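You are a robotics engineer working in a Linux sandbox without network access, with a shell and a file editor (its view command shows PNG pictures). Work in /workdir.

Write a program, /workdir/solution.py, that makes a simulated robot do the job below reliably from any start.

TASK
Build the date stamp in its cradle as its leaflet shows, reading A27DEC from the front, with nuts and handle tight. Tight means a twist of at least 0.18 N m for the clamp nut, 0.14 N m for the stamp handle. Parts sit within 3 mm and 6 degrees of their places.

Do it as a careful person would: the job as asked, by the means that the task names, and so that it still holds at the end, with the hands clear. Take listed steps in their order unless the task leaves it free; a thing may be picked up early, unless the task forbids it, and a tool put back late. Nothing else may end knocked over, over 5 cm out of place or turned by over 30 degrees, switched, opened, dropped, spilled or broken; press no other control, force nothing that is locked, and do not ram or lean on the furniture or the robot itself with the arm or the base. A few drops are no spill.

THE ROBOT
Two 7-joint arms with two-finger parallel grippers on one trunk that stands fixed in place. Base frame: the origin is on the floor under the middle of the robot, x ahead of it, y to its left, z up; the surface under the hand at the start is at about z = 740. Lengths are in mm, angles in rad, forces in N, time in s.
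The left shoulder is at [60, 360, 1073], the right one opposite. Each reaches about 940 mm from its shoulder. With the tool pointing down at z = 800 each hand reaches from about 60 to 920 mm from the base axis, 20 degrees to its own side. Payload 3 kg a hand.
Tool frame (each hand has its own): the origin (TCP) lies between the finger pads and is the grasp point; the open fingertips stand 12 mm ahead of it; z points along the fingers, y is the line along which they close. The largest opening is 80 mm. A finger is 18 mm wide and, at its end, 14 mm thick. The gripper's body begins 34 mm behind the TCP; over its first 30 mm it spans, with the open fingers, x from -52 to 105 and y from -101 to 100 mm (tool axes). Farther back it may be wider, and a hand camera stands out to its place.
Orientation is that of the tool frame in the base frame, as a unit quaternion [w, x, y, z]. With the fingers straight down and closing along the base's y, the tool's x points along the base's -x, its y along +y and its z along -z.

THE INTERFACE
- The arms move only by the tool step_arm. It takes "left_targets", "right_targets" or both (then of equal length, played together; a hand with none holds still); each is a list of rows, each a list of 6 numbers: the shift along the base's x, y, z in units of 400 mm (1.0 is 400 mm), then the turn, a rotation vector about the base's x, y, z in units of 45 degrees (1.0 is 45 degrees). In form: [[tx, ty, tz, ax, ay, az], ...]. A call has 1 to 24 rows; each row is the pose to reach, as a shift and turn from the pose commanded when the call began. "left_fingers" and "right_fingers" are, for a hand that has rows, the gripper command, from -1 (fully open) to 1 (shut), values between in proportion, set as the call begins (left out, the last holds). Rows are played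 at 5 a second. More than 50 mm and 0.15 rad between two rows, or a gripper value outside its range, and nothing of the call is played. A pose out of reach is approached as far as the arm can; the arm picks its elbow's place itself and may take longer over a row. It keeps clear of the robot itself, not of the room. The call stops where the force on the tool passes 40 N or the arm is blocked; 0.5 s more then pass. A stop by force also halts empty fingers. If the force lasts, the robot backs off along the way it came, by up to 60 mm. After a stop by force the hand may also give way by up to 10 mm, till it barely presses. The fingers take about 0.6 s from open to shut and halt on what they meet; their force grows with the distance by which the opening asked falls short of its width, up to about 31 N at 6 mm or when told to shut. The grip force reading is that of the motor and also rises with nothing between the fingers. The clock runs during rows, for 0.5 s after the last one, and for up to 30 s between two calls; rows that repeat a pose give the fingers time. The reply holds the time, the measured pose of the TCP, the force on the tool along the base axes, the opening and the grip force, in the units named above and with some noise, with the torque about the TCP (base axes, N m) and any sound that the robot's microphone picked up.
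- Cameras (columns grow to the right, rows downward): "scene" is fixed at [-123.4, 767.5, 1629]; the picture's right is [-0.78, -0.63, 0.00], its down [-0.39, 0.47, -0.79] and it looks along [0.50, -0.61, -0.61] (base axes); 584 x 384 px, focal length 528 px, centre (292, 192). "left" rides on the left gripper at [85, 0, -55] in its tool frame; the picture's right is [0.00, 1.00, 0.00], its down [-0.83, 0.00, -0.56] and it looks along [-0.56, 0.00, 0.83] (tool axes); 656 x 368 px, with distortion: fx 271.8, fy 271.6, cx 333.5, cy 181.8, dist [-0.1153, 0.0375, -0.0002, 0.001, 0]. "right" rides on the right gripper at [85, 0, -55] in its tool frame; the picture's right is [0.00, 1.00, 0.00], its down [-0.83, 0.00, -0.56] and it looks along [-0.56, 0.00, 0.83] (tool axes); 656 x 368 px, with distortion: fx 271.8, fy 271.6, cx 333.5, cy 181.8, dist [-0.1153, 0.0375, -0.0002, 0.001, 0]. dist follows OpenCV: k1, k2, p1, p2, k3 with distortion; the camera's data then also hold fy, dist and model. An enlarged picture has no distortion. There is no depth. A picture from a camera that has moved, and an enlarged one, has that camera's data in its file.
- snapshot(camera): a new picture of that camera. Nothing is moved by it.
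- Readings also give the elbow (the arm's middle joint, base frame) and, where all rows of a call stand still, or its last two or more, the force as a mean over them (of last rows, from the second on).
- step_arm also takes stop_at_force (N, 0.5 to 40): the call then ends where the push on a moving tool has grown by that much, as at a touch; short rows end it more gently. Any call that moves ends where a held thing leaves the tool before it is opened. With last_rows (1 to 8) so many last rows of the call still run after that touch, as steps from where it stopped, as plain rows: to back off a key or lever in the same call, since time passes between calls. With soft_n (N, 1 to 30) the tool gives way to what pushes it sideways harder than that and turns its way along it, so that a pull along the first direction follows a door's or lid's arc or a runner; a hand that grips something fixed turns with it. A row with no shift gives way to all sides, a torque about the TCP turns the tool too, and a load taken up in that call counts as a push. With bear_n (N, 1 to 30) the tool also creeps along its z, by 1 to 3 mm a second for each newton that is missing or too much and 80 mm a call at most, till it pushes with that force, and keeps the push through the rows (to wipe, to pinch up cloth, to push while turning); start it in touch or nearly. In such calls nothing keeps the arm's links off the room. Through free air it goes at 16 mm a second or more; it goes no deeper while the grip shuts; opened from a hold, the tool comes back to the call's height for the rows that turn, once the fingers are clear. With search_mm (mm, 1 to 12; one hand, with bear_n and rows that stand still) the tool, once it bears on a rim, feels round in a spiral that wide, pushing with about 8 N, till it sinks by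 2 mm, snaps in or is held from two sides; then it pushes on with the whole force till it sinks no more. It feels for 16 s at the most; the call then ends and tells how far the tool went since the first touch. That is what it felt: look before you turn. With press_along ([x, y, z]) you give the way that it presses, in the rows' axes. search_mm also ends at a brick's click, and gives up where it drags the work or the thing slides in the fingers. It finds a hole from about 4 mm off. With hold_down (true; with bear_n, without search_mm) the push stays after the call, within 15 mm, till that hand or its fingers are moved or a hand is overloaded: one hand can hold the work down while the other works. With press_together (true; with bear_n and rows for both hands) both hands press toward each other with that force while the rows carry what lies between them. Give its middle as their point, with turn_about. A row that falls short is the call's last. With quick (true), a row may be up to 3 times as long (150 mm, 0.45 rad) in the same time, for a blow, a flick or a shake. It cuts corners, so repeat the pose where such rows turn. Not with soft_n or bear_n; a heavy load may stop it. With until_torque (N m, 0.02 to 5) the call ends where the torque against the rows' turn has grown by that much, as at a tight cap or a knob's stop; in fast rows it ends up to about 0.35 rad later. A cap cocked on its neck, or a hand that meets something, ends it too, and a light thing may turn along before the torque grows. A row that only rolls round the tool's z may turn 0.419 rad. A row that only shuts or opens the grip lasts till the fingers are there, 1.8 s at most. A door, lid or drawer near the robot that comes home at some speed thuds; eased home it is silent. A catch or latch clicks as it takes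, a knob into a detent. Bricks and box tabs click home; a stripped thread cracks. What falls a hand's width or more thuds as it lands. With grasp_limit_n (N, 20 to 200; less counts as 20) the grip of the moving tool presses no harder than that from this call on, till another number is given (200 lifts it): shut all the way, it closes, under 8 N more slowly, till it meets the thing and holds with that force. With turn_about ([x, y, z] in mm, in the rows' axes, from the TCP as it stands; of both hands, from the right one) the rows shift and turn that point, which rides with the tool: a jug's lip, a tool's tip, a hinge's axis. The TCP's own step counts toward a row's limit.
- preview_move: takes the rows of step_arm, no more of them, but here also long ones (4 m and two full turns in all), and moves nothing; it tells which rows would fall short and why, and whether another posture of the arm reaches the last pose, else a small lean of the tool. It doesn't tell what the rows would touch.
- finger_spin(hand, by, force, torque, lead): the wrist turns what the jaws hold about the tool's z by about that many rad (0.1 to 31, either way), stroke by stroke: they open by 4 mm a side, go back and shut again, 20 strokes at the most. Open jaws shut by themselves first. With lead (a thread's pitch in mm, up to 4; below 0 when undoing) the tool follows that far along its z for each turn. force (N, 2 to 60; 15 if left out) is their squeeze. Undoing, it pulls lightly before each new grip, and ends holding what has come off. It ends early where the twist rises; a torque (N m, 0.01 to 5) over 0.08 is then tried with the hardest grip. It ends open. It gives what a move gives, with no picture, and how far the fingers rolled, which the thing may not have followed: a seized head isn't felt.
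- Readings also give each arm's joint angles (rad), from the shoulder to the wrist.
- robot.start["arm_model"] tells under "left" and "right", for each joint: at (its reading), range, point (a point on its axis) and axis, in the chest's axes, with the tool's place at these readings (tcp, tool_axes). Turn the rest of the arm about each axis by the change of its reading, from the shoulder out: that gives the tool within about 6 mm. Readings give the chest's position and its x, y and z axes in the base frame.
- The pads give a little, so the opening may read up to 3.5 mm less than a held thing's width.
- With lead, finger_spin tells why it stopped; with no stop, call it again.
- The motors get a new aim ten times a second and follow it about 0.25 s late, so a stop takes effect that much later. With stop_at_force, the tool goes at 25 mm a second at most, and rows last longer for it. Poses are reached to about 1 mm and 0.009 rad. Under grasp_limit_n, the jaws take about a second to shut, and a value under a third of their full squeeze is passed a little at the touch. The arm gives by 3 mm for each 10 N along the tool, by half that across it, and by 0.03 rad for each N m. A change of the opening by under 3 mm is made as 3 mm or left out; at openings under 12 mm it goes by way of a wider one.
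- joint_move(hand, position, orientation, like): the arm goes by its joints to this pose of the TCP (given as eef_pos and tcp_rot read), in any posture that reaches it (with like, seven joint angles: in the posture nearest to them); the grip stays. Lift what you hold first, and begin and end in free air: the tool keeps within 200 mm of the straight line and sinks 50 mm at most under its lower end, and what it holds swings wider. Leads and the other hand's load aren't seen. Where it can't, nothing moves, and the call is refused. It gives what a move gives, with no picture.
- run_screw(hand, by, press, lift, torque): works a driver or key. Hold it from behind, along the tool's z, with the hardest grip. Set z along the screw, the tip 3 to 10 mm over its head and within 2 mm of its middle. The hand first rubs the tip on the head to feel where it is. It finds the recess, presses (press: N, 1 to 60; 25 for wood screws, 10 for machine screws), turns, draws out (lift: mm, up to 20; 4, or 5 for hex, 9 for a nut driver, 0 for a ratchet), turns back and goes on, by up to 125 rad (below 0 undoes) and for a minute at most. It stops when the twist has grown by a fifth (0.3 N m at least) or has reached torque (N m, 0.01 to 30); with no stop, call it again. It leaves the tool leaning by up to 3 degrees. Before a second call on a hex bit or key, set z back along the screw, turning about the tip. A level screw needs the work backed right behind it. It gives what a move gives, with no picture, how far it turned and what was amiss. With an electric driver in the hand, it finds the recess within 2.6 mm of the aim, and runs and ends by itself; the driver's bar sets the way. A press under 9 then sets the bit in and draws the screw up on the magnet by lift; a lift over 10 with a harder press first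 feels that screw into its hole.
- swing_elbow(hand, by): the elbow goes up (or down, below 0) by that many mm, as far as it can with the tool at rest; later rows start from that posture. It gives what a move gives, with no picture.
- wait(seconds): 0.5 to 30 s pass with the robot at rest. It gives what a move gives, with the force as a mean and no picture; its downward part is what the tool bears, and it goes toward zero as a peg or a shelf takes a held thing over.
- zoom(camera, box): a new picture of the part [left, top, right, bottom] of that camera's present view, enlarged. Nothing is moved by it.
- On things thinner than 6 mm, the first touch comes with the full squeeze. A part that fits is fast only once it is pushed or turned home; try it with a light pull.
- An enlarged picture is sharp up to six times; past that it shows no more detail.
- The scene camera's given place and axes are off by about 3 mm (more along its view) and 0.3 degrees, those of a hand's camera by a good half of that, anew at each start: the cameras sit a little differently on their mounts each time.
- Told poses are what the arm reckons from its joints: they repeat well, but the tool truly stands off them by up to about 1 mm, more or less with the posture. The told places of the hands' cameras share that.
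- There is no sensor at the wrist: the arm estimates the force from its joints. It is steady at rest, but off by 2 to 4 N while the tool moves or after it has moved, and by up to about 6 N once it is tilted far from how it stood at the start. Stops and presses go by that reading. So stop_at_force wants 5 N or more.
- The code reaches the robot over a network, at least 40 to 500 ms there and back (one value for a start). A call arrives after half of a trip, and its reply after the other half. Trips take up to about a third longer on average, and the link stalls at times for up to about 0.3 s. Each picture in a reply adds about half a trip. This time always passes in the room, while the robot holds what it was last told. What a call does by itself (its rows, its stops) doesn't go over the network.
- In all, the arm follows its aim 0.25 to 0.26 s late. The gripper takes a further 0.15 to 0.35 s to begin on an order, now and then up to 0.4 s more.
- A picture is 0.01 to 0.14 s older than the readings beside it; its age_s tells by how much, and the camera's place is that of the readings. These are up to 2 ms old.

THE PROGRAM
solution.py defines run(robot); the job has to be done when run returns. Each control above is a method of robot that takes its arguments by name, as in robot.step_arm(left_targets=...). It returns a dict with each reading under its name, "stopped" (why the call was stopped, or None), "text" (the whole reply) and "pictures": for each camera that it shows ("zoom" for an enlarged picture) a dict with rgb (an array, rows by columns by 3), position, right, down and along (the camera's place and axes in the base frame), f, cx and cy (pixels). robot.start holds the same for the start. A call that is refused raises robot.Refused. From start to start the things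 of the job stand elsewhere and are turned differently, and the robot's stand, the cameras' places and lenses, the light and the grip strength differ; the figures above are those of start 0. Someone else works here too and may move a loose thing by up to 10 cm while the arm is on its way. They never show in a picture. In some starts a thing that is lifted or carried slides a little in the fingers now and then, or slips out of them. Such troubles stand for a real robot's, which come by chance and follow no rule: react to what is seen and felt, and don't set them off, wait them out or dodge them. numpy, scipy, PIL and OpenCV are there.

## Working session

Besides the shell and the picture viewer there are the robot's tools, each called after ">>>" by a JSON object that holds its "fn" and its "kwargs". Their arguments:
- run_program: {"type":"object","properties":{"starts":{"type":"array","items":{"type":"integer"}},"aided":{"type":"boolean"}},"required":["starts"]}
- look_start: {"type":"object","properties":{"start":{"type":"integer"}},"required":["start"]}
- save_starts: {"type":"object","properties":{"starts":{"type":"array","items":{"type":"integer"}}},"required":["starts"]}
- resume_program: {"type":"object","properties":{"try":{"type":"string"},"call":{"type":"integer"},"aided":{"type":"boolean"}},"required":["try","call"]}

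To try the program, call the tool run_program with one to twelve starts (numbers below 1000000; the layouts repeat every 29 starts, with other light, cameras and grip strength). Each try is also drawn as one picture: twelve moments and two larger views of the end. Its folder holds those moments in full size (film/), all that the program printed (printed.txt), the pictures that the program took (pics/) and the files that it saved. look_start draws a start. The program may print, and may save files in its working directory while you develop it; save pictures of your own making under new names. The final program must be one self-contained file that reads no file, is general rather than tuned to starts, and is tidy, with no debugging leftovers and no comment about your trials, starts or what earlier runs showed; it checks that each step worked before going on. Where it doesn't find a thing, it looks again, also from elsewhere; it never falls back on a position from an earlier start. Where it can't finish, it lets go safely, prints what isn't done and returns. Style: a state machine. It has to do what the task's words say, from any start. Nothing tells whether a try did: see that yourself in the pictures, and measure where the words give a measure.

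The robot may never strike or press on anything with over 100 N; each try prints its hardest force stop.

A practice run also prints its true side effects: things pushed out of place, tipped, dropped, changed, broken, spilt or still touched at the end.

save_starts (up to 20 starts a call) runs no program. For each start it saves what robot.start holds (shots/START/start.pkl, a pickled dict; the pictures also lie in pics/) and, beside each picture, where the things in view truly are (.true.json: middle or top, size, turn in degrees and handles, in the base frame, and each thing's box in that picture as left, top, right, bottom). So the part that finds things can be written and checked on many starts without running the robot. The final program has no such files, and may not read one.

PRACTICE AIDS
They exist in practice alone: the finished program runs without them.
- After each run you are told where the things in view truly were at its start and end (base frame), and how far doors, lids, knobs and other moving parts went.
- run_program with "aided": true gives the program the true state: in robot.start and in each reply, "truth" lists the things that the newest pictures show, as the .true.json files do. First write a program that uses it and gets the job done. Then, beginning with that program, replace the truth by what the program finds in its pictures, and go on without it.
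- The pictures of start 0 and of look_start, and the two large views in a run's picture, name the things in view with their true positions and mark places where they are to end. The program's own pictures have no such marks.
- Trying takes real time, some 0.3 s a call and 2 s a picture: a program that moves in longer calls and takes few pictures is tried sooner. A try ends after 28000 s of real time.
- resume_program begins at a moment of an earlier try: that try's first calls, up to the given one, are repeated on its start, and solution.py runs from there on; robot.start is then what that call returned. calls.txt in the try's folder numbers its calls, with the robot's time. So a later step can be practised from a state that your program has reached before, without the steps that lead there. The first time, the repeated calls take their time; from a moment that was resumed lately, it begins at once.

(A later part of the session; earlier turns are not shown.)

```bash
cd /workdir && cat src/e_world.py
```

```text
# ---------------------------------------------------------------------------
# What lies on the table, and how it is found in pictures
# ---------------------------------------------------------------------------

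class Kind:
    """A sort of thing: its shape, how many there are and the ways that it can lie."""

    def __init__(self, name, shape, colour, count=1, tips=(), symmetry=2):
        self.name, self.shape, self.colour = name, shape, colour
        self.count, self.symmetry = count, symmetry
        self.rests = [self.laid(turn(tip * DEG)) for tip in (np.zeros(3), *tips)]
        self.solid = np.vstack([points for points, paint in shape.pieces if paint != 'vague'])
        self.centre = (self.solid.min(0) + self.solid.max(0)) / 2
        self.least_shown = 0.4 if shape is LEAFLET else 0.8
        self.radius = norm(self.solid - self.centre, axis=1).max()

    def laid(self, lying):
        """The pose in which it touches z = 0 in some attitude, its middle over the origin."""
        centre = apply(lying, Z * self.shape.middle[2])
        return shift(*-centre[:2], -apply(lying, self.shape.corners)[:, 2].min()) @ lying

    def attitudes(self):
        """Every way that it can lie, at every yaw that looks different."""
        for rest in self.rests:
            span = 2 * np.pi / (self.symmetry if abs(rest[2, 2]) > 0.99 else 1)
            for yaw in np.linspace(0, span, int(span * min(self.radius, 80) / 5) + 1, endpoint=False):
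                yield turn(Z * yaw) @ rest


LEAFLET_KIND = Kind('leaflet', LEAFLET, 'print', symmetry=1)
CRADLE_KIND = Kind('cradle', CRADLE, 'green')
FRAME_KIND = Kind('frame', FRAME, 'white', tips=[90 * X])
COVER_KIND = Kind('cover', COVER, 'clear')
NUT_KIND = Kind('nut', NUT, 'black', 2, [50 * Y, 90 * Y, 180 * Y], symmetry=12)
HANDLE_KIND = Kind('handle', HANDLE, 'red', 1, [83.7 * Y, 180 * Y], symmetry=12)
TYPE_KINDS = {colour: Kind('type', shape, colour, sum(c == colour for c, _ in GLYPHS.values()),
                           [90 * Y, 90 * X, 180 * Y]) for colour, shape in TYPES.items()}
PART_KINDS = [FRAME_KIND, HANDLE_KIND, *TYPE_KINDS.values(), NUT_KIND, COVER_KIND]
KINDS = [LEAFLET_KIND, CRADLE_KIND, *[Kind('holder', shape, 'wood') for shape in HOLDERS],
         Kind('rest', REST, 'wood'), *PART_KINDS]


class Thing:
    def __init__(self, kind, pose, score=0.0):
        self.kind, self.shape, self.pose, self.score = kind, kind.shape, pose, score
        self.glyph, self.legibility = None, 0.0
        self.fixed = kind in (LEAFLET_KIND, CRADLE_KIND)
        self.may_lean = kind is COVER_KIND
        self.stuck = False   # no way to take it was found at the last look

    @property
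    def centre(self):
        return apply(self.pose, self.kind.centre)

    @property
    def corners(self):
        return apply(self.pose, self.shape.corners)

    def surroundings(self, margin):
        return apply(self.pose, self.shape.bounds(margin))

    def settle(self, eye):
        """Slide it along the line of sight onto the table, if it is nearly there."""
        gap = self.corners[:, 2].min() - TABLE_Z
        if gap < 3.5:
            sight = eye - self.centre
            self.pose = shift(-gap / sight[2] * sight) @ self.pose

    def coverage(self, view, paint):
        """How much of its silhouette shows its colour."""
        own = self.shape.colours[view.draw(self.shape, self.pose)] == self.kind.colour
        return paint[self.kind.colour][own].sum() / max(own.sum(), 1)

    def read_glyph(self, view):
        """Read a type's character, and turn its pose so that the character is upright."""
        flat = np.dstack(np.meshgrid(np.linspace(-6.75, 6.75, 28), np.linspace(9.75, -9.75, 40), [0]))
        faces = ((shift(0, 0, TYPE_HEIGHT), 1.0), (shift(0, -12, 24.7) @ turn(X * np.pi / 2), 0.64))
        self.glyph, self.legibility = None, 0.0
        for pose, (face, size) in itertools.product((self.pose, self.pose @ turn(Z * np.pi)), faces):
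            face = pose @ face
            if unit(view.eye - face[:3, 3]) @ face[:3, 2] < 0.2:
                continue
            patch = sample(view.light, view.project(apply(face, flat * size))).sum(2)
            patch = -patch if self.kind.colour == 'white' else patch
            for glyph, picture in GLYPH_PICTURES.items():
                match = cv2.matchTemplate(patch, picture[2:-2, 1:-1], cv2.TM_CCOEFF_NORMED).max()
                if GLYPHS[glyph][0] == self.kind.colour and match > max(self.legibility, 0.6):
                    self.glyph, self.legibility, self.pose = glyph, float(match), pose


def table_tint(views):
    """The table's colour in one camera's views: the commonest among the bluer ones."""
    tints = np.vstack([view.tints[::6, ::6].reshape(-1, 3) for view in views])
    tint = np.median(tints[tints[:, 0] < np.percentile(tints[:, 0], 35)], axis=0)
    for _ in range(3):
        tint = np.median(tints[norm(tints[:, :2] - tint[:2], axis=1) < 0.1], axis=0)
    return tint


def proposals(kind, view, paint, spot, reach, floor):
    """Poses on a floor near a spot, each with how well it covers its colours; best first."""
    pitch = 1 + kind.radius / 40
    margin, half = int(reach / pitch), int((1.15 * kind.radius + 18) / pitch)
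    height = view.eye[2] - spot[2]
    above = Camera(shift(view.eye) @ DOWN, height / pitch, (0, 0), (2 * half + 1,) * 2)
    above.centre = half - above.project(spot)
    window = Camera(above.pose, above.f, above.centre + margin, above.size + 2 * margin)
    uv = view.project(window.on_level(window.grid(), spot[2]))
    colours = [colour for colour in paint if colour in kind.shape.colours]
    evidence = np.dstack([sample(paint[colour], uv, cv2.BORDER_CONSTANT) for colour in colours])
    owns = kind.shape.colours[:, None] == np.array(colours)
    found = []
    for lying in kind.attitudes():
        centre = apply(lying, kind.centre)
        level = floor + centre[2]
        pose = shift(above.on_level((half, half), level) - centre) @ lying
        drawn = above.draw(kind.shape, pose)
        inner = np.float32(owns[drawn])
        rim = cv2.dilate(inner.max(2), np.ones((7, 7))) * (drawn < 0)
        template = inner / max(inner.sum(), 1) - 0.6 * rim[..., None] / max(rim.sum(), 1)
        _, score, _, at = cv2.minMaxLoc(cv2.matchTemplate(evidence, template, cv2.TM_CCORR))
        found.append((score, shift(window.on_level(np.add(at, half), level) - centre) @ lying))
    return sorted(found, key=lambda proposal: -proposal[0])


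def likely_poses(kind, view, paint, spot, reach, floor=TABLE_Z):
    """The few clearly different poses that a patch of colour suggests."""
    found = proposals(kind, view, paint, spot, reach, floor)
    least = max(0.25 if kind is COVER_KIND else 0.42, found[0][0] - 0.12)
    if found[0][0] <= least:
        return []
    poses = [next(pose for _, pose in found if pose[2, 2] > 0.99)]
    for score, pose in found:
        if score > least and all(norm(turn_between(pose, other)) > 0.5 for other in poses):
            poses.append(pose)
    return poses[:6]


def bare_share(thing, views):
    """How much of an opaque thing's silhouettes shows bare table."""
    bare = [view.paint['table'][view.draw(thing.shape, thing.pose) >= 0] for view in views]
    return 0 if thing.kind is COVER_KIND else np.concatenate(bare + [[0]]).mean()


def best_fit(kind, guesses, views):
    """The thing that the views bear out best, starting from rough poses."""
    things = []
    for guess in guesses:
        slack = 1.2 + kind.radius / 40
        sight = np.r_[unit(views[0].eye - apply(guess, kind.centre)), 0, 0, 0]
        free = np.vstack([freedom((slack, slack, 0), (0, 0, 2 + 70 / kind.radius)), 3 * sight])
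        starts = [guess]
        if kind is COVER_KIND:
            free = np.vstack([free, 6 * sight, freedom((0, 0, 0), (8, 4, 0), guess)])
            starts = [moved(guess, 8 * sight) @ turn(X * roll * DEG) for roll in (0, -20, 20)]
            starts += [moved(guess, 16 * sight) @ turn(Y * pitch * DEG) for pitch in (-12, 12)]
            if len(views) > 1:
                starts += [moved(guess, 6 * sight) @ turn(X * roll * DEG) for roll in (-90, 90)]
        elif len(views) > 1:
            lever = -guess[:3, :3] @ kind.centre
            free = np.vstack([free, 4 * sight, freedom((0, 0, 0), (7, 7, 4), lever=lever)])
        for start in starts:
            thing = Thing(kind, *fit(kind.shape, start, views, free))
            if kind.name == 'type':
                thing.read_glyph(views[0])
            things.append(thing)
    return max(things, key=merit, default=None)


def fit_held(thing, tool, view, wariness):
    """Pose and support of a thing in the fingers.

    It may have sunk under its weight; any other move has to fit better by more than wariness.
    """
    pose, score = fit(thing.shape, thing.pose, [view], freedom((0, 0, 2.5)))
    found = [(score + wariness - 0.01, pose, score)]
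    for angle, play in ((0, 1), (0, 5), (-14, 5), (14, 5), (-28, 5), (28, 5)):
        start = tool @ turn(Y * angle * DEG) @ inverse(tool) @ thing.pose
        free = freedom((play, 0.4, play), np.multiply(play, (0.2, 1.5, 0.4)), tool,
                       start[:3, 3] - tool[:3, 3])
        pose, score = fit(thing.shape, start, [view], free)
        doubt = 0.01 * play + 0.1 * norm(turn_between(thing.pose, pose))
        found.append((score - doubt, pose, score))
    return max(found, key=lambda one: one[0])[1:]


def merit(thing):
    sunk = max(0, TABLE_Z - 2.5 - thing.corners[:, 2].min())
    return thing.score + 0.25 * thing.legibility + 0.07 * max(thing.pose[2, 2], 0) - 0.04 * sunk


class World:
    def __init__(self):
        self.things = []
        self.table = None
        self.mirages = []   # places at which a nearer look did not bear a find out

    def all_of(self, kind):
        return [thing for thing in self.things if thing.kind is kind]

    def map_table(self, views):
        """Find the table's edges from where its colour shows."""
        xs, ys = np.arange(200, 1200, 4), np.arange(-800, 800, 4)
        cells = np.dstack(np.meshgrid(xs, ys, [TABLE_Z]))
        bare = np.max([sample(view.paint['table'], view.project(cells), cv2.BORDER_CONSTANT)
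                       for view in views], axis=0)
        spans = [line[filled > 0.35 * filled.max()] for line, filled in
                 ((xs, bare.sum(0)), (ys, bare.sum(1)))]
        self.table = np.transpose([(span[0], span[-1]) for span in spans])

    def inland(self, points):
        """How far points lie inside the table's edge."""
        return np.minimum(points[..., :2] - self.table[0], self.table[1] - points[..., :2]).min(-1)

    def among(self, view, thing):
        """The view with everything opaque but this thing in the way."""
        return view.behind((other.shape, other.pose) for other in self.things
                           if other is not thing and other.kind is not COVER_KIND)

    def is_gone(self, thing, view):
        """Whether a view has a thing's place in plain sight, and its colour is not there."""
        if thing.fixed or thing.kind is COVER_KIND:
            return False
        if not self.among(view, thing).shows(apply(thing.pose, thing.shape.bounds(-2)), 12).all():
            return False
        return thing.coverage(view, view.paint) < 0.4

    def forget_gone(self, views):
        self.things = [thing for thing in self.things
                       if not any(self.is_gone(thing, view) for view in views)]

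    def study(self, views):
        """Forget what has gone from its place, and look on the table for whatever is missing."""
        self.forget_gone(views)
        if len(self.things) == sum(kind.count for kind in KINDS):
            return
        paints = [self.unexplained(view) for view in views]
        for kind in KINDS:
            if len(self.all_of(kind)) == kind.count:
                continue
            found = [(thing, view, paint, thing.coverage(view, paint))
                     for view, paint in zip(views, paints)
                     for thing in self.candidates(kind, view, paint)
                     if bare_share(thing, views) < (0.12 if kind is LEAFLET_KIND else 0.6)]
            found.sort(key=lambda one: -merit(one[0]) - 0.7 * one[3])
            for thing, view, paint, coverage in found:
                known = self.all_of(kind)
                if (len(known) < kind.count and thing.coverage(view, paint) > 0.7 * coverage
                        and all(norm(thing.centre - other.centre) > 15 for other in known)):
                    thing.settle(view.eye)
                    self.things.append(thing)
                    self.explain(thing, views, paints)

    def hunt(self, views):
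        """Look for missing parts in views of one place; they may lie or lean on other things."""
        self.forget_gone(views)
        frame = next(iter(self.all_of(FRAME_KIND)), None)
        paints = [self.unexplained(view, frame) for view in views]
        clear = [self.among(view, None) for view in views]
        for kind in PART_KINDS:
            if len(self.all_of(kind)) == kind.count:
                continue
            found = [best_fit(kind, [thing.pose], clear[k:] + clear[:k])
                     for k, (view, paint) in enumerate(zip(views, paints))
                     for floor in TABLE_Z + np.arange(0, 61, 12)
                     for thing in self.candidates(kind, view, paint, floor)]
            if frame and kind.name == 'type':   # in a slot it shows little but its character
                sunk = [best_fit(kind, [frame.pose @ shift(slot)], clear) for slot in SLOTS]
                found += [thing for thing in sunk if thing.glyph]
            found = [thing for thing in found if self.has_room(thing)]
            worths = [self.credit(thing, clear, paints) for thing in found]
            if max(worths, default=0) > (0.65 if kind is COVER_KIND else 0.78):
                self.things.append(found[np.argmax(worths)])
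                self.things[-1].may_lean = True

    def has_room(self, thing):
        points = apply(thing.pose, np.vstack([thing.shape.points, thing.kind.centre]))
        return all(other.shape.clearance(apply(inverse(other.pose), points)).min() > -4.5
                   and norm(other.centre - thing.centre) > 12 * (other.kind is thing.kind)
                   for other in self.things)

    def credit(self, thing, views, paints):
        """How far a find is to be believed, by its edges and its colour in the views that show it."""
        shares = [thing.coverage(view, paint) for view, paint in zip(views, paints)
                  if view.shows(thing.corners).mean() > 0.4]
        doubts = sum(norm(thing.centre - place) < 12 for place in self.mirages)
        return merit(thing) + 0.5 * np.mean(shares or [0]) - 0.15 * doubts

    def locate(self, thing, wide, closer):
        """Measure a thing afresh from nearby, however it may lie; False if it isn't there."""
        kind, floor = thing.kind, thing.corners[:, 2].min()
        guesses = likely_poses(kind, wide, self.unexplained(wide, thing), thing.centre, 15,
                               floor if floor > TABLE_Z + 10 and kind is not COVER_KIND else TABLE_Z)
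        found = best_fit(kind, [thing.pose] + guesses, [self.among(view, thing) for view in closer])
        if found.score < (0.5 if thing.may_lean and kind is not COVER_KIND else 0.35):
            self.mirages.append(thing.centre)
            return False
        thing.pose, thing.score, thing.glyph = found.pose, found.score, found.glyph
        return True

    def unexplained(self, view, but=None):
        """A view's colour masks without the room, the fingers and the known things but one."""
        inland = self.inland(view.on_level(view.grid()[::4, ::4], TABLE_Z))
        inland = cv2.resize(np.float32(inland), tuple(view.size))
        free = np.all([view.draw(*blocker) < 0 for blocker in view.blockers], axis=0)
        paint = {colour: mask * (free & (inland > 2)) for colour, mask in view.paint.items()}
        for thing in self.things:
            if thing is not but:
                self.explain(thing, [view], [paint])
        return paint

    @staticmethod
    def explain(thing, views, paints):
        """Rub out of the masks what a known thing accounts for."""
        for view, paint in zip(views, paints):
            covered = cv2.dilate(np.uint8(view.draw(thing.shape, thing.pose) >= 0), np.ones((5, 5)))
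            bears_others = thing.kind.colour in ('wood', 'green', 'clear')
            for colour in [thing.kind.colour] if bears_others else paint:
                paint[colour][covered > 0] = 0

    def bears(self, spot, reach):
        """Whether the table or some thing is near enough under a spot to hold a part there."""
        return spot[2] < TABLE_Z + reach or any(
            thing.shape.clearance(apply(inverse(thing.pose), spot[None]))[0] < reach
            for thing in self.things)

    def candidates(self, kind, view, paint, floor=TABLE_Z):
        """Things of a kind, lying at some height, that the patches of its colour may be."""
        scale = view.scale(view.on_level(view.size / 2, TABLE_Z))
        width = int(scale * np.clip(kind.radius / 4, 12, 40))
        patches = cv2.blur(np.float32(paint[kind.colour]), (width, width))
        for _ in range(kind.count + 4):
            _, fill, _, at = cv2.minMaxLoc(patches)
            if fill < 0.4:
                return
            spot = view.on_level(at, floor + 15)
            cv2.circle(patches, at, int(0.8 * kind.radius * view.scale(spot)), 0, -1)
            if not self.bears(spot, 22):
                continue
            guesses = [pose for pose in likely_poses(kind, view, paint, spot, 0.9 * kind.radius, floor)
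                       if view.shows(apply(pose, kind.solid)).mean() > kind.least_shown]
            thing = best_fit(kind, guesses, [self.among(view, None)])
            if thing and thing.score > 0.3:
                patches[view.draw(thing.shape, thing.pose) >= 0] = 0
                yield thing
```

```bash
cd /workdir && cat src/f_planning.py
```

```text
# ---------------------------------------------------------------------------
# Planning: which arm and which grip bring a part to its place, and by way of where
# ---------------------------------------------------------------------------

FINGER_GAP = 5.0   # between an open pad and the part, where there is room

# A line along which the fingers can close on a part: the height of its middle, its length,
# the turn that leads to it from the part's y, and the span of the hand's leans about it (degrees).
Hold = namedtuple('Hold', 'z width turn span gap cost', defaults=(0 * Z, 360, FINGER_GAP, 0))
Grip = namedtuple('Grip', 'pose width opening cost')     # pose: of the tool, in the part's frame
Carry = namedtuple('Carry', 'arm grip start end final')  # start, end: poses of the part

# The holds on each part, and how many turns about its z leave the part the same.
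HOLDS = {
    'frame': ([Hold(8, 40), Hold(8, 16, 90 * X),
               Hold(12, 2 * SLOT_PITCH + 2.5, 90 * Z, gap=1.5, cost=1.5)], 2),
    'type': ([Hold(20, 24), Hold(20, 16, 90 * Z), Hold(20, 24, 180 * Z), Hold(20, 16, 270 * Z),
              Hold(16, 32, 90 * X, cost=1), Hold(16, 32, -90 * X, cost=1)], 1),
    'cover': ([Hold(3, 36), Hold(3.5, 7, 90 * X), Hold(12.5, 6), Hold(12.5, 6, 90 * Z)], 2),
    'nut': ([Hold(12, 26), Hold(9, 18, 90 * X, 30, cost=1), Hold(9, 18, -90 * X, 30, cost=1)], 12),
    'handle': ([Hold(57, 33.5)], 24),
}

FROM_ABOVE = np.array([tool_pose((0, 0, 0), yaw * DEG, tilt * DEG) for yaw in range(0, 360, 30)
                       for tilt in (np.zeros(3), *ring(15, 0, 8), *ring(30, 0, 8))])


def gripper_points():
    """Points on the gripper's body, its camera and the wrist, in tool axes."""
    outline = [(-20, 75, -34), (20, 75, -34), (-18, 101, -41), (18, 101, -41), (-52, 55, -43),
               (85, 30, -39), (105, 45, -59)]
    body = skin(np.vstack([box((x,), (-y, y), (z, -110)) for x, y, z in outline]), 10)
    return np.vstack([body[body[:, 2] > -109], skin(lathe([(58, -100), (58, -270)], 12), 30)])


def finger_points(gap=FINGER_GAP):
    """Points on the space that the two fingers sweep as they close on a part of no width."""
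    one = np.vstack([skin(box((-9, 9), (0.1, 14 + gap), (-6, 12)), 3.2),
                     skin(np.vstack([box((-9, 9), (5, 16 + gap), (-6,)),
                                     box((-11.5, 11.5), (12, 28 + gap), (-30,))]), 7)])
    return np.vstack([one, one * [1, -1, 1]])


GRIPPER_POINTS, FINGER_POINTS = gripper_points(), finger_points()
FINGER_SIDES = np.sign(FINGER_POINTS[:, 1:2])


def hand_points(width, fingers=FINGER_POINTS):
    return np.vstack([GRIPPER_POINTS, fingers + np.sign(fingers) * Y * width / 2])


@functools.lru_cache(maxsize=None)
def grips_on(kind):
    """Every way to hold a part; it costs more the less the pads bear or the camera sees."""
    grips = []
    for z, width, line, span, gap, cost in HOLDS[kind.name][0]:
        pad = box(np.arange(-8, 9), (width / 2 - 0.8,), np.arange(-5.5, 11))
        hand = hand_points(width + 2, finger_points(gap - 1))
        for lean, depth in itertools.product(range(0, span, 10), range(0, 17, 2)):
            pose = shift(0, 0, z) @ turn(line * DEG) @ turn(Y * lean * DEG) @ raised(DOWN, depth)
            area = (kind.shape.clearance(apply(pose, pad)) < 0).sum()
            if area > min(60, 3 * width) and kind.shape.clearance(apply(pose, hand)).min() > 0.9:
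                end_on = kind is HANDLE_KIND and pose[2, :3] @ unit(MOUNT[:3, 3]) > np.cos(22 * DEG)
                grips.append(Grip(pose, width, width + 2 * gap, cost + 40 / area + 0.5 * end_on))
    return grips


def axial_grip(kind):
    return min((grip for grip in grips_on(kind) if grip.pose[2, 2] < -0.999 and grip.pose[2, 3] > 15),
               key=lambda grip: grip.cost)


class Relief:
    """Heights of the things on the table, on a 1 mm grid."""

    CORNER, SIZE = np.array([0, -804]), np.array([1300, 1608])

    def __init__(self, world, without=None, besides=()):
        self.world = world
        heights = np.full(self.SIZE, TABLE_Z, np.float32)
        for thing in (*world.things, *besides):
            if thing is not without:
                low, high = thing.corners.min(0).astype(int), thing.corners.max(0) + 1
                floor = np.mgrid[low[0]:high[0], low[1]:high[1], TABLE_Z:TABLE_Z + 1].reshape(3, -1).T
                eye = apply(inverse(thing.pose), thing.centre * [1, 1, 0] + 5e5 * Z)
                tops = 5e5 - thing.shape.cast(eye, unit(apply(inverse(thing.pose), floor) - eye))[0]
                cells = self.cells(floor)
                heights.flat[cells] = np.maximum(heights.flat[cells], tops)
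        self.widened = {0: heights}

    def cells(self, points):
        x, y = (np.clip(np.int32(points[..., k] + (0.5 - self.CORNER[k])), 0, self.SIZE[k] - 1)
                for k in (0, 1))
        return x * self.SIZE[1] + y

    def headroom(self, points, margin):
        """How far a set of points is above whatever lies within a margin of it."""
        if margin not in self.widened:
            self.widened[margin] = ndimage.maximum_filter(self.widened[0], 2 * margin + 1)
        return (points[..., 2] - self.widened[margin].ravel()[self.cells(points)]).min(-1)

    def crowding(self, tools, widths, slack=0):
        """How near the hand comes to things at tool poses; infinite where it would touch."""
        spread = widths[:, None, None] / 2 * tools[:, None, :3, 1]
        fingers = apply_each(tools, FINGER_POINTS) + FINGER_SIDES * spread
        body = apply_each(tools, GRIPPER_POINTS)
        wrist = tools[:, :3, 3] - TOOL_LENGTH * tools[:, :3, 2]
        from_walls = np.minimum(self.from_walls(wrist) - 100, self.from_walls(body).min(-1))
        return (0.1 * ramp(self.headroom(fingers, 0 if slack else 1) + slack, 3, 0.5)
                + 0.4 * ramp(self.headroom(body, 6 - slack) + slack, 15, 3)
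                + 0.3 * (self.headroom(fingers, 4) < -slack) + 0.3 * (self.headroom(body, 16) < 0)
                + 0.5 * ramp(from_walls + slack, 40, 0))

    def from_walls(self, points):
        """Distance from the table's sides and back, beyond which the room may be in the way."""
        (_, right), (back, left) = self.world.table
        return np.min([points[..., 1] - right, left - points[..., 1], back - points[..., 0]], axis=0)

    def free_spots(self):
        """Places on the table; first the roomy ones near the middle of the robot's reach."""
        heights = ndimage.maximum_filter(self.widened[0], 3)[::3, ::3]
        x, y = 3 * np.indices(heights.shape) + self.CORNER[:, None, None]
        spots = np.dstack([x, y, heights])
        bare = (heights == TABLE_Z) & (self.world.inland(spots) > 0)
        room = 3 * cv2.distanceTransform(np.uint8(bare), cv2.DIST_L2, 3)
        worth = (np.minimum(room, 80) + 0.5 * np.minimum(self.world.inland(spots), 120)
                 - 0.1 * abs(y) - 0.2 * np.maximum(abs(x - 560) - 80, 0))
        usable = (room > 30) & (self.from_walls(spots) > 160) & (x % 12 == 0) & (y % 12 == 0)
        return spots[usable][np.argsort(-worth[usable])]


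class Planner:
    def __init__(self, world, arms):
        self.world, self.arms = world, arms
        self.random = np.random.default_rng(0)
        self.whim = 0.0   # size of a random cost, so that a retry goes another way

    def efforts(self, relief, tools, widths, slack=0):
        """Cost of tool poses, for each arm along the last axis."""
        shape = tools.shape[:-2]
        tools, widths = tools.reshape(-1, 4, 4), np.broadcast_to(widths, shape).ravel()
        tilt, cant = np.arccos(np.clip(-tools[:, 2, 2], -1, 1)), abs(tools[:, 2, 1])
        costs = 0.4 * (tilt + ramp(tilt / DEG, 45, 62 + slack) + ramp(cant, 0, 0.55))
        costs = costs[:, None] + self.whim * self.random.random((len(tools), len(self.arms)))
        left = np.flatnonzero(costs[:, 0] < np.inf)
        for k, arm in enumerate(self.arms):
            costs[left, k] += (0.7 * arm.strain(tools[left], 2 * slack)
                               + 0.4 * ramp(relief.from_walls(arm.elbow(tools[left])) + slack, 140, 90))
        left = np.flatnonzero(costs.min(1) < np.inf)
        for some in np.array_split(left, len(left) // 200 + 1):
            costs[some] += relief.crowding(tools[some], widths[some], slack)[:, None]
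        return costs.reshape(*shape, -1)

    def holding(self, relief, kind, poses, grips, slack=0):
        """Cost by pose, grip and arm of holding a part, and the turn about its z that is best."""
        angles = np.linspace(0, 2 * np.pi, HOLDS[kind.name][1], endpoint=False)
        held = np.array([[turn(Z * angle) @ grip.pose for grip in grips] for angle in angles])
        widths = [grip.width for grip in grips]
        costs = np.array([self.efforts(relief, pose @ held, widths, slack) for pose in poses])
        return costs.min(1), angles[costs.argmin(1)]

    def stopovers(self, relief, part):
        """Poses on the table at which a part can be set down and taken anew, with their costs."""
        kind, tilt = part.kind, np.arccos(np.clip(part.pose[2, 2], -1, 1)) / DEG
        ways = [(np.eye(4), 1.0)]
        if tilt > 45:
            ways += [(rest @ turn(Z * angle * DEG), 1.0) for rest in kind.rests[1:]
                     if rest[2, 2] > -0.5 or tilt > 135
                     for angle in range(0, 360 // HOLDS[kind.name][1], 180)]
            if kind.name in ('type', 'nut'):
                ways += [(kind.laid(turn(Y * side * tip * DEG)), 1.6) for side in (-1, 1)
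                         for tip in (11, 112) if tip < tilt - 30]
            elif kind is not HANDLE_KIND:   # left leaning, it falls flat
                ways.append((kind.laid(turn(X * 58 * DEG)), 1.0))
        ways = [(turn(Z * yaw * DEG) @ way, cost) for way, cost in ways
                for yaw in range(0, 360 // (HOLDS[kind.name][1] if way[2, 2] == 1 else 1), 45)]
        points, taken = skin(kind.shape.bounds(), 12), set()
        for spot in relief.free_spots():
            if len(taken) < 7 and all(norm(spot - other) > 110 for other in taken):
                for way, cost in ways:
                    placed = spot + apply(way, points)
                    sunk = placed[:, 2].min() - TABLE_Z - 0.5
                    brink = ramp(self.world.inland(placed).min(), 110, 20)
                    if relief.headroom(placed, 12) > sunk and brink < np.inf:
                        taken.add(tuple(spot))
                        cramped = relief.headroom(placed, 30) < sunk
                        yield shift(spot) @ way, cost + 1.5 * brink + 0.4 * cramped

    def hemmed_in(self, part, later):
        """Whether things that are to come later would make a part much harder to take."""
        now, then = (self.holding(Relief(self.world, part, besides), part.kind, [part.pose],
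                                  grips_on(part.kind))[0].min() for besides in ((), later))
        return then > now + 0.4

    def carry(self, part, goal, held=None):
        """The first of the carries that bring a part to its goal, or else to stand free.

        held is the arm and the grip that have it already, if any do.
        """
        relief = Relief(self.world, part)
        ends = [] if goal is None else [(goal, 0.0)]
        cost, carry = self.cheapest(relief, part, ends, True, held)
        if cost > 1.5:
            ends += self.stopovers(relief, part)
            cost, carry = self.cheapest(relief, part, ends, goal is not None, held)
        return carry if carry or goal is None else self.carry(part, None, held)

    def cheapest(self, relief, part, ends, to_goal, held):
        """Cost and first carry of the best way over (pose, toll) pairs; the goal comes first."""
        def placing(costs, grips):
            costs = costs.copy()
            if to_goal:
                costs[0] += np.array([[self.awkwardness(kind, grip)] for grip in grips])
            return costs

        if not ends:
            return np.inf, None
        kind, grips = part.kind, grips_on(part.kind)
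        poses, tolls = map(np.array, zip(*ends))
        costs, turns = self.holding(relief, kind, [*poses, part.pose], grips)
        take, put = costs + [[grip.cost] for grip in grips], placing(costs[:-1], grips)
        arrived = np.arange(len(poses)) == 0 if to_goal else poses[:, 2, 2] > 0.5
        to_go = np.where(arrived, tolls, np.inf)
        for _ in range(3):
            onward = (put + to_go[:, None, None]).min(0)
            to_go = np.minimum(to_go, tolls + (take[:-1] + onward).min((1, 2)))
        first, first_turns = take[-1], turns[-1]
        if held:
            grips = [held[1]]
            costs, turns = self.holding(relief, kind, poses, grips, slack=2)
            put = placing(costs, grips)
            first = np.array([[0 if arm is held[0] else np.inf for arm in self.arms]])
            first_turns = np.zeros(first.shape)
        total = first + put + to_go[:, None, None]
        end, grip, arm = np.unravel_index(total.argmin(), total.shape)
        if total.min() == np.inf:
            return np.inf, None
        return total.min(), Carry(self.arms[arm], grips[grip],
                                  part.pose @ turn(Z * first_turns[grip, arm]),
                                  poses[end] @ turn(Z * turns[end, grip, arm]), to_goal and end == 0)

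    @staticmethod
    def awkwardness(kind, grip):
        """Cost of fitting a part with a grip; what is screwed on must be held along its axis."""
        lean = norm(tilt_of(grip.pose)) / DEG
        if kind.name in ('nut', 'handle'):
            return 0 if lean < 2.5 and norm(inverse(grip.pose)[:2, 3]) < 1.5 else np.inf
        return ramp(lean, 0, 33) + ramp(abs(grip.pose[0, 3]), 15, 40)

    def drag(self, part):
        """An arm, a pose with its shut fingers on a part, and the shift that draws the part clear."""
        relief, points = Relief(self.world, part), apply(part.pose, part.shape.points)

        def hindrance(pull):
            return (ramp(self.world.inland(points + pull).min(), 110, 20) + self.random.random()
                    + sum((relief.headroom(points + share * pull, margin) < -3) * (1 if margin else 3)
                          for share in (0.25, 0.5, 0.75, 1) for margin in (0, 6, 12, 18, 30)))

        pull = min(ring(45, 0, 16), key=hindrance)
        top = part.centre - Z * Relief(self.world).headroom(part.centre[None], 4)
        tools = shift(top) @ FROM_ABOVE @ shift(0, 0, -14)
        costs = sum(self.efforts(relief, shift(share * pull) @ tools, -2 * FINGER_GAP)
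                    for share in (0, 0.5, 1))
        best, arm = np.unravel_index(costs.argmin(), costs.shape)
        return (self.arms[arm], tools[best], pull) if costs.min() < np.inf else None

    def viewpoint(self, spot, distance, favoured, earlier):
        """An arm and a tool pose that give a clear view of a spot, away from earlier eyes."""
        aim = shift(-apply(MOUNT, (0, -0.12 * distance, distance)))
        tools, relief = shift(spot) @ FROM_ABOVE @ aim, Relief(self.world)
        eyes = (tools @ MOUNT)[:, :3, 3]
        sights = unit(eyes - spot)
        lines = spot + sights[:, None] * np.arange(40, distance, 4)[:, None]
        costs = (0.5 * (relief.headroom(lines, 16) < 0) + 0.1 * sights[:, 0]
                 + (np.arccos(sights[:, 2]) / (30 * DEG) - 1) ** 2)
        for eye in earlier:
            costs += 0.7 * np.maximum(1 - norm(eyes - eye, axis=1) / (0.7 * distance), 0)
        costs = (costs[:, None] + self.efforts(relief, shift(0, 0, -20) @ tools, WIDEST)
                 + [0 if arm is favoured else 0.15 for arm in self.arms])
        best, arm = np.unravel_index(costs.argmin(), costs.shape)
        return (self.arms[arm], tools[best]) if costs.min() < np.inf else None
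```

```bash
cd /workdir && sed -n 1,320p src/g_job.py
```

```text
# ---------------------------------------------------------------------------
# The job
# ---------------------------------------------------------------------------

HOVER = 55.0          # height from which a part is seen last before it is taken
TOUCH_N = 8
MOST_TRIES = 20       # for one step of the leaflet
STROKE = 4.2          # how far the wrist rolls at one go, well inside its range
NEARLY_HOME = 2.0     # height under which a nut or the handle counts as run down


class State(enum.Enum):
    PREPARE = enum.auto()
    SURVEY = enum.auto()
    CHOOSE = enum.auto()
    SEARCH = enum.auto()
    INSPECT = enum.auto()
    DRAG = enum.auto()
    PICK = enum.auto()
    CARRY = enum.auto()
    SET_DOWN = enum.auto()
    INSERT = enum.auto()
    VERIFY = enum.auto()
    GAUGE = enum.auto()
    SPIN = enum.auto()
    EASE = enum.auto()
    RECOVER = enum.auto()
    REVIEW = enum.auto()
    GIVE_UP = enum.auto()
    RELEASE = enum.auto()
    FINISH = enum.auto()


WINDING_UP = {State.GIVE_UP: State.RELEASE, State.RELEASE: State.FINISH, State.FINISH: None}


class Setback(Exception):
    """Something was seen or felt that was not as it should be."""


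def expect(condition, otherwise):
    if not condition:
        raise Setback(otherwise)


class Seat:
    """Where a part belongs on its base.

    The two first meet at entry over that place; a threaded part can be lowered as far as lands.
    """

    def __init__(self, name, kind, base=None, offset=(0, 0, 0), entry=0, glyph=None,
                 lands=0, pitch=0, twist=0):
        self.name, self.kind, self.glyph = name, kind, glyph
        self.base, self.offset, self.entry = base, shift(offset), entry
        self.lands, self.pitch, self.twist = lands, pitch, twist
        self.part, self.mate = None, self

    @property
    def pose(self):
        return (self.base.part or self.base).pose @ self.offset

    @property
    def height(self):
        """How far its part still has to go down."""
        return self.part.pose[2, 3] - self.pose[2, 3]


class Step:
    def __init__(self, verb, seat):
        self.verb, self.seat = verb, seat
        self.done, self.tries = False, 0


def leaflet_steps(cradle):
    """The leaflet's steps. The nuts are tightened in turns, or the cover would tip."""
    frame = Seat('type frame', FRAME_KIND, cradle, (0, 0, POCKET_Z), 10)
    types = [Seat(f'type {glyph}', TYPE_KINDS[GLYPHS[glyph][0]], frame, slot,
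                  FRAME_HEIGHT - TYPE_Z, glyph) for slot, glyph in zip(SLOTS, TEXT)]
    cover = Seat('clear cover', COVER_KIND, frame, (0, 0, COVER_Z), FRAME_STUD_TOP - COVER_Z)
    nuts = [Seat(f'{side} clamp nut', NUT_KIND, frame, (x, 0, NUT_Z), FRAME_STUD_TOP - NUT_Z,
                 lands=7.3, pitch=1.25, twist=0.18)
            for side, x in (('right', STUD_X), ('left', -STUD_X))]
    nuts[1].mate, nuts[0].mate = nuts
    handle = Seat('stamp handle', HANDLE_KIND, cover, (0, 0, HANDLE_Z), COVER_STUD_TOP - HANDLE_Z,
                  lands=4.7, pitch=1.0, twist=0.14)
    return [*(Step('fit', seat) for seat in (frame, *types, cover)),
            *(Step(verb, nut) for nut in nuts for verb in ('fit', 'run down')),
            Step('tighten', nuts[1]),
            *(Step(verb, handle) for verb in ('fit', 'run down', 'tighten'))]


class Job:
    """The state machine: each state is the method of its name, which returns the next state."""

    def __init__(self, robot):
        self.robot = robot
        self.arms = [Arm(robot, side) for side in ('left', 'right')]
        self.world = World()
        self.planner = Planner(self.world, self.arms)
        self.cradle = Seat('cradle', CRADLE_KIND)
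        self.steps = leaflet_steps(self.cradle)
        self.seats = [step.seat for step in self.steps if step.verb == 'fit']
        self.step = self.steps[0]
        self.arm = self.arms[0]   # the one at work; the other waits at its home
        self.part = None          # the part in work
        self.grip = None          # how the arm has that part, while it does
        self.route = None         # the carry that is under way
        self.lost_at = None       # where a part went missing
        self.hiding_places = []   # where else to look for it
        self.cleared = []         # parts that were moved out of the way
        self.eyes = []            # where the camera has looked from during this step
        self.surveys = 0
        self.tight = 0            # how many spins in a row have ended on the twist asked for

    def run(self):
        state = State.PREPARE
        while state:
            try:
                state = getattr(self, state.name.lower())()
            except (Setback, self.robot.Refused) as setback:
                print(f'{self.step.verb} the {self.step.seat.name}: {setback}')
                self.step.tries += 1
                self.planner.whim += 0.1
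                state = WINDING_UP.get(
                    state, State.RECOVER if self.step.tries < MOST_TRIES else State.GIVE_UP)
        undone = [f'{step.verb} the {step.seat.name}' for step in self.steps if not step.done]
        print(f'Not done: {", ".join(dict.fromkeys(undone))}.' if undone else 'The stamp is built.')

    # ----- moving and looking

    def move(self, *waypoints, **options):
        stopped = self.arm.move(*waypoints, **options)
        expect(not stopped, stopped)

    def swing_to(self, tool):
        stopped = self.arm.swing_to(tool)
        expect(not stopped, stopped)

    def feel_to(self, tool):
        """Go slowly to a pose or a touch; returns the height of the tool over that pose."""
        self.arm.move(tool, step=2.5, stop_at_force=TOUCH_N)
        return self.arm.tool[2, 3] - tool[2, 3]

    def reach_to(self, grasp):
        """Bring the open fingers down on either side of a part."""
        for tool in (withdrawn(grasp, 16), grasp):
            expect(self.feel_to(tool) < 2.5, 'the fingers met something')

    def travel(self, target, opening=None):
        """Go to a pose, high enough to pass over everything on the way."""
        points = hand_points(max(self.arm.opening, opening or 0))
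        if self.grip:
            points = np.vstack([points, apply(inverse(self.grip.pose), self.part.shape.points)])
        way = np.array([self.arm.tool, *self.arm.path([target], step=15)])
        swept = apply_each(way, points)
        relief = Relief(self.world, self.grip and self.part)
        from_walls = relief.from_walls(swept).min(1)
        if from_walls.min() < min(*from_walls[[0, -1]], 10) - 5:
            tight = way[from_walls.argmin()]
            inward = shift(-45 * Y * np.sign(tight[1, 3]))
            for stage in (inward @ self.arm.tool, inward @ target):
                self.travel(stage, opening)
        room = np.minimum(relief.headroom(swept, 18), swept[..., 2].min(1) - TABLE_Z - 40)
        level = (way[:, 2, 3] - room).max() + 12
        step = step_between(self.arm.tool, target)
        far = norm(step[:2]) > 60 or norm(step[3:]) > 0.3
        level += 15 * far
        if level > self.arm.tool[2, 3] + 2:
            self.move(at_least(self.arm.tool, level), step=25)
        over = at_least(target, level)
        if far:
            self.swing_to(over)
        self.move(over, target, step=30, opening=opening)

    def use(self, arm):
        if arm is not self.arm:
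            self.travel(self.arm.home)
            self.arm = arm

    def go_and_look(self, spot, distance, study=True):
        """Bring a camera over a spot from a fresh side, and take in what lies round it."""
        choice = self.planner.viewpoint(spot, distance, self.arm, self.eyes)
        expect(choice, 'no camera can be brought to see it')
        self.use(choice[0])
        self.travel(choice[1], WIDEST)
        wide = self.arm.look_around()
        self.eyes.append(wide.eye)
        if study:
            self.world.study([wide])
        return wide

    def view_of(self, thing, margin=8):
        return self.world.among(self.arm.look_at(thing.surroundings(margin)), thing)

    def sees_work(self):
        """Whether the frame is seen in its place; corrects where all fitted parts are known to be."""
        frame = self.seats[0].part
        pose, score = fit(FRAME, frame.pose, [self.view_of(frame)],
                          freedom((1.2, 1.2, 1.2), (0, 0, 0.6)))
        correction = pose @ inverse(frame.pose)
        for seat in (self.cradle, *self.seats):
            if seat.part and score > 0.3:
                seat.part.pose = correction @ seat.part.pose
        return score > 0.3

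    def is_holding(self):
        return bool(self.grip) and -4 < self.arm.opening - self.grip.width < 2

    def measure_grip(self, wariness=0.0):
        """See how the part sits in the fingers; returns how far its corners have moved there."""
        expect(self.is_holding(), 'the part has slipped out of the fingers')
        part, tool = self.part, self.arm.tool
        part.pose = tool @ inverse(self.grip.pose)
        before = part.corners
        pose, score = fit_held(part, tool, self.view_of(part, 12), wariness)
        expect(score > 0.3, 'the part is not seen clearly in the fingers')
        part.pose, self.grip = pose, self.grip._replace(pose=inverse(pose) @ tool)
        return norm(part.corners - before, axis=1).max()

    def open_fingers(self, opening):
        for _ in range(3):
            if self.arm.opening < opening - 2:
                self.arm.set_fingers(opening)

    def let_go(self):
        self.part.pose = self.arm.tool @ inverse(self.grip.pose)
        self.open_fingers(self.grip.opening)
        self.grip = None
        self.move(withdrawn(self.arm.tool, HOVER), step=15)

    def candidate(self):
        """The loose part that suits the present step; a type whose character is unread may."""
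        seat = self.step.seat
        parts = [part for part in self.world.all_of(seat.kind)
                 if not part.fixed and part.glyph in (seat.glyph, None)]
        return min(parts, default=None, key=lambda part: (
            part.glyph != seat.glyph, part is not self.part, norm(part.centre - seat.pose[:3, 3])))

    def in_the_way(self):
        """A part that lies on the cradle, or that the growing stamp would put out of reach."""
        later = [Thing(seat.kind, seat.pose) for seat in self.seats[:-1]]
        for part in self.world.things:
            if (part.kind.name in HOLDS and not part.fixed and part not in self.cleared
                    and part is not self.candidate() and part.glyph in (*TEXT, None)):
                points = abs(apply(inverse(self.cradle.part.pose) @ part.pose, part.shape.points))
                distance = (points[:, :2] - CRADLE.corners.max(0)[:2]).max(1).min()
                if distance < 0 or (distance < 110 and not self.seats[0].part
                                    and self.planner.hemmed_in(part, later)):
                    return part
        return None

    def goal(self):
        """Where the part in work is to go; None if it is only to be stood up or moved aside."""
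        seat = self.step.seat
        wanted = self.part is self.candidate() and self.part.glyph == seat.glyph
        return seat.pose if wanted else None

    def reopen(self, seat):
        """Take note that a part is not in its seat after all."""
        self.lost_at = seat.part.centre
        self.world.things.remove(seat.part)
        seat.part = None
        for step in self.steps:
            step.done &= step.seat is not seat

    def seen_on(self, seat, part):
        """Whether a part is seen on a seat, or on the thread over it; takes note of its pose."""
        shape = part.shape
        free, starts = freedom((0.8, 0.8, 1.5), (0.8, 0.4, 1), part.pose), [part.pose]
        if seat.kind is COVER_KIND:
            shape, free = COVER_STUD, freedom((1, 1, 0))   # the plate hardly shows over the frame
        elif seat.pitch:
            free = freedom((0.8, 0.8, 2), (0.6, 0.6, 8))
            starts.append(part.pose @ turn(Z * 15 * DEG))
        view = self.world.among(self.arm.look_at(apply(part.pose, shape.bounds(8))), part)
        pose, score = max((fit(shape, start, [view], free) for start in starts),
                          key=lambda found: found[1])
        miss = step_between(seat.pose, pose)
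        askew = np.arccos(min(pose[2, 2], 1)) if seat.pitch else norm(miss[3:])
        if score < 0.3 or norm(miss[:2]) > 2.2 or askew > 5 * DEG or not -2.5 < miss[2] < seat.lands + 2.5:
            return False
        part.pose = seat.pose if seat.glyph else pose
        return True

    def check_seat(self, seat):
        """Make sure that a part sits where it should, looking from other sides if need be."""
        for again in range(3):
            if again:
                self.go_and_look(seat.part.centre, 170 + 0.6 * seat.kind.radius)
            in_sight = self.sees_work()
            if in_sight and self.seen_on(seat, seat.part):
                return
        expect(in_sight or seat.kind is FRAME_KIND, 'the frame is not seen in its place')
        self.reopen(seat)
        raise Setback(f'the {seat.name} does not sit as it should')

    def has_fallen_home(self):
        """Whether the part in work has dropped right onto its thread; if so, it is left there."""
        part = self.part
        for seat in (self.step.seat, self.step.seat.mate):
            if (seat.pitch and seat.kind is part.kind and not seat.part
                    and norm((part.pose - seat.pose)[:2, 3]) < 5
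                    and self.sees_work() and self.seen_on(seat, part)):
                seat.part, part.fixed = part, True
        return part.fixed

    def hover_over(self, part, way=1):
        """Bring open fingers over a part on its stud, wound back for a stroke; returns the grip."""
        grip = axial_grip(part.kind)
        tool = tool_pose(apply(part.pose, grip.pose[:3, 3]))
        self.use(min(self.arms, key=lambda arm: arm.strain(tool) + 0.3 * (arm is not self.arm)))
        tool = self.arm.rolled(tool, -way * STROKE / 2)
        self.travel(raised(tool, 45), grip.opening)
        return grip._replace(pose=tool)

    def screw(self, seat, drop, **options):
        """Turn a part some way down its thread, or up; returns whether it became tight."""
        way, why = np.sign(drop), ''
        tool, _, opening, _ = self.hover_over(seat.part, way)
```

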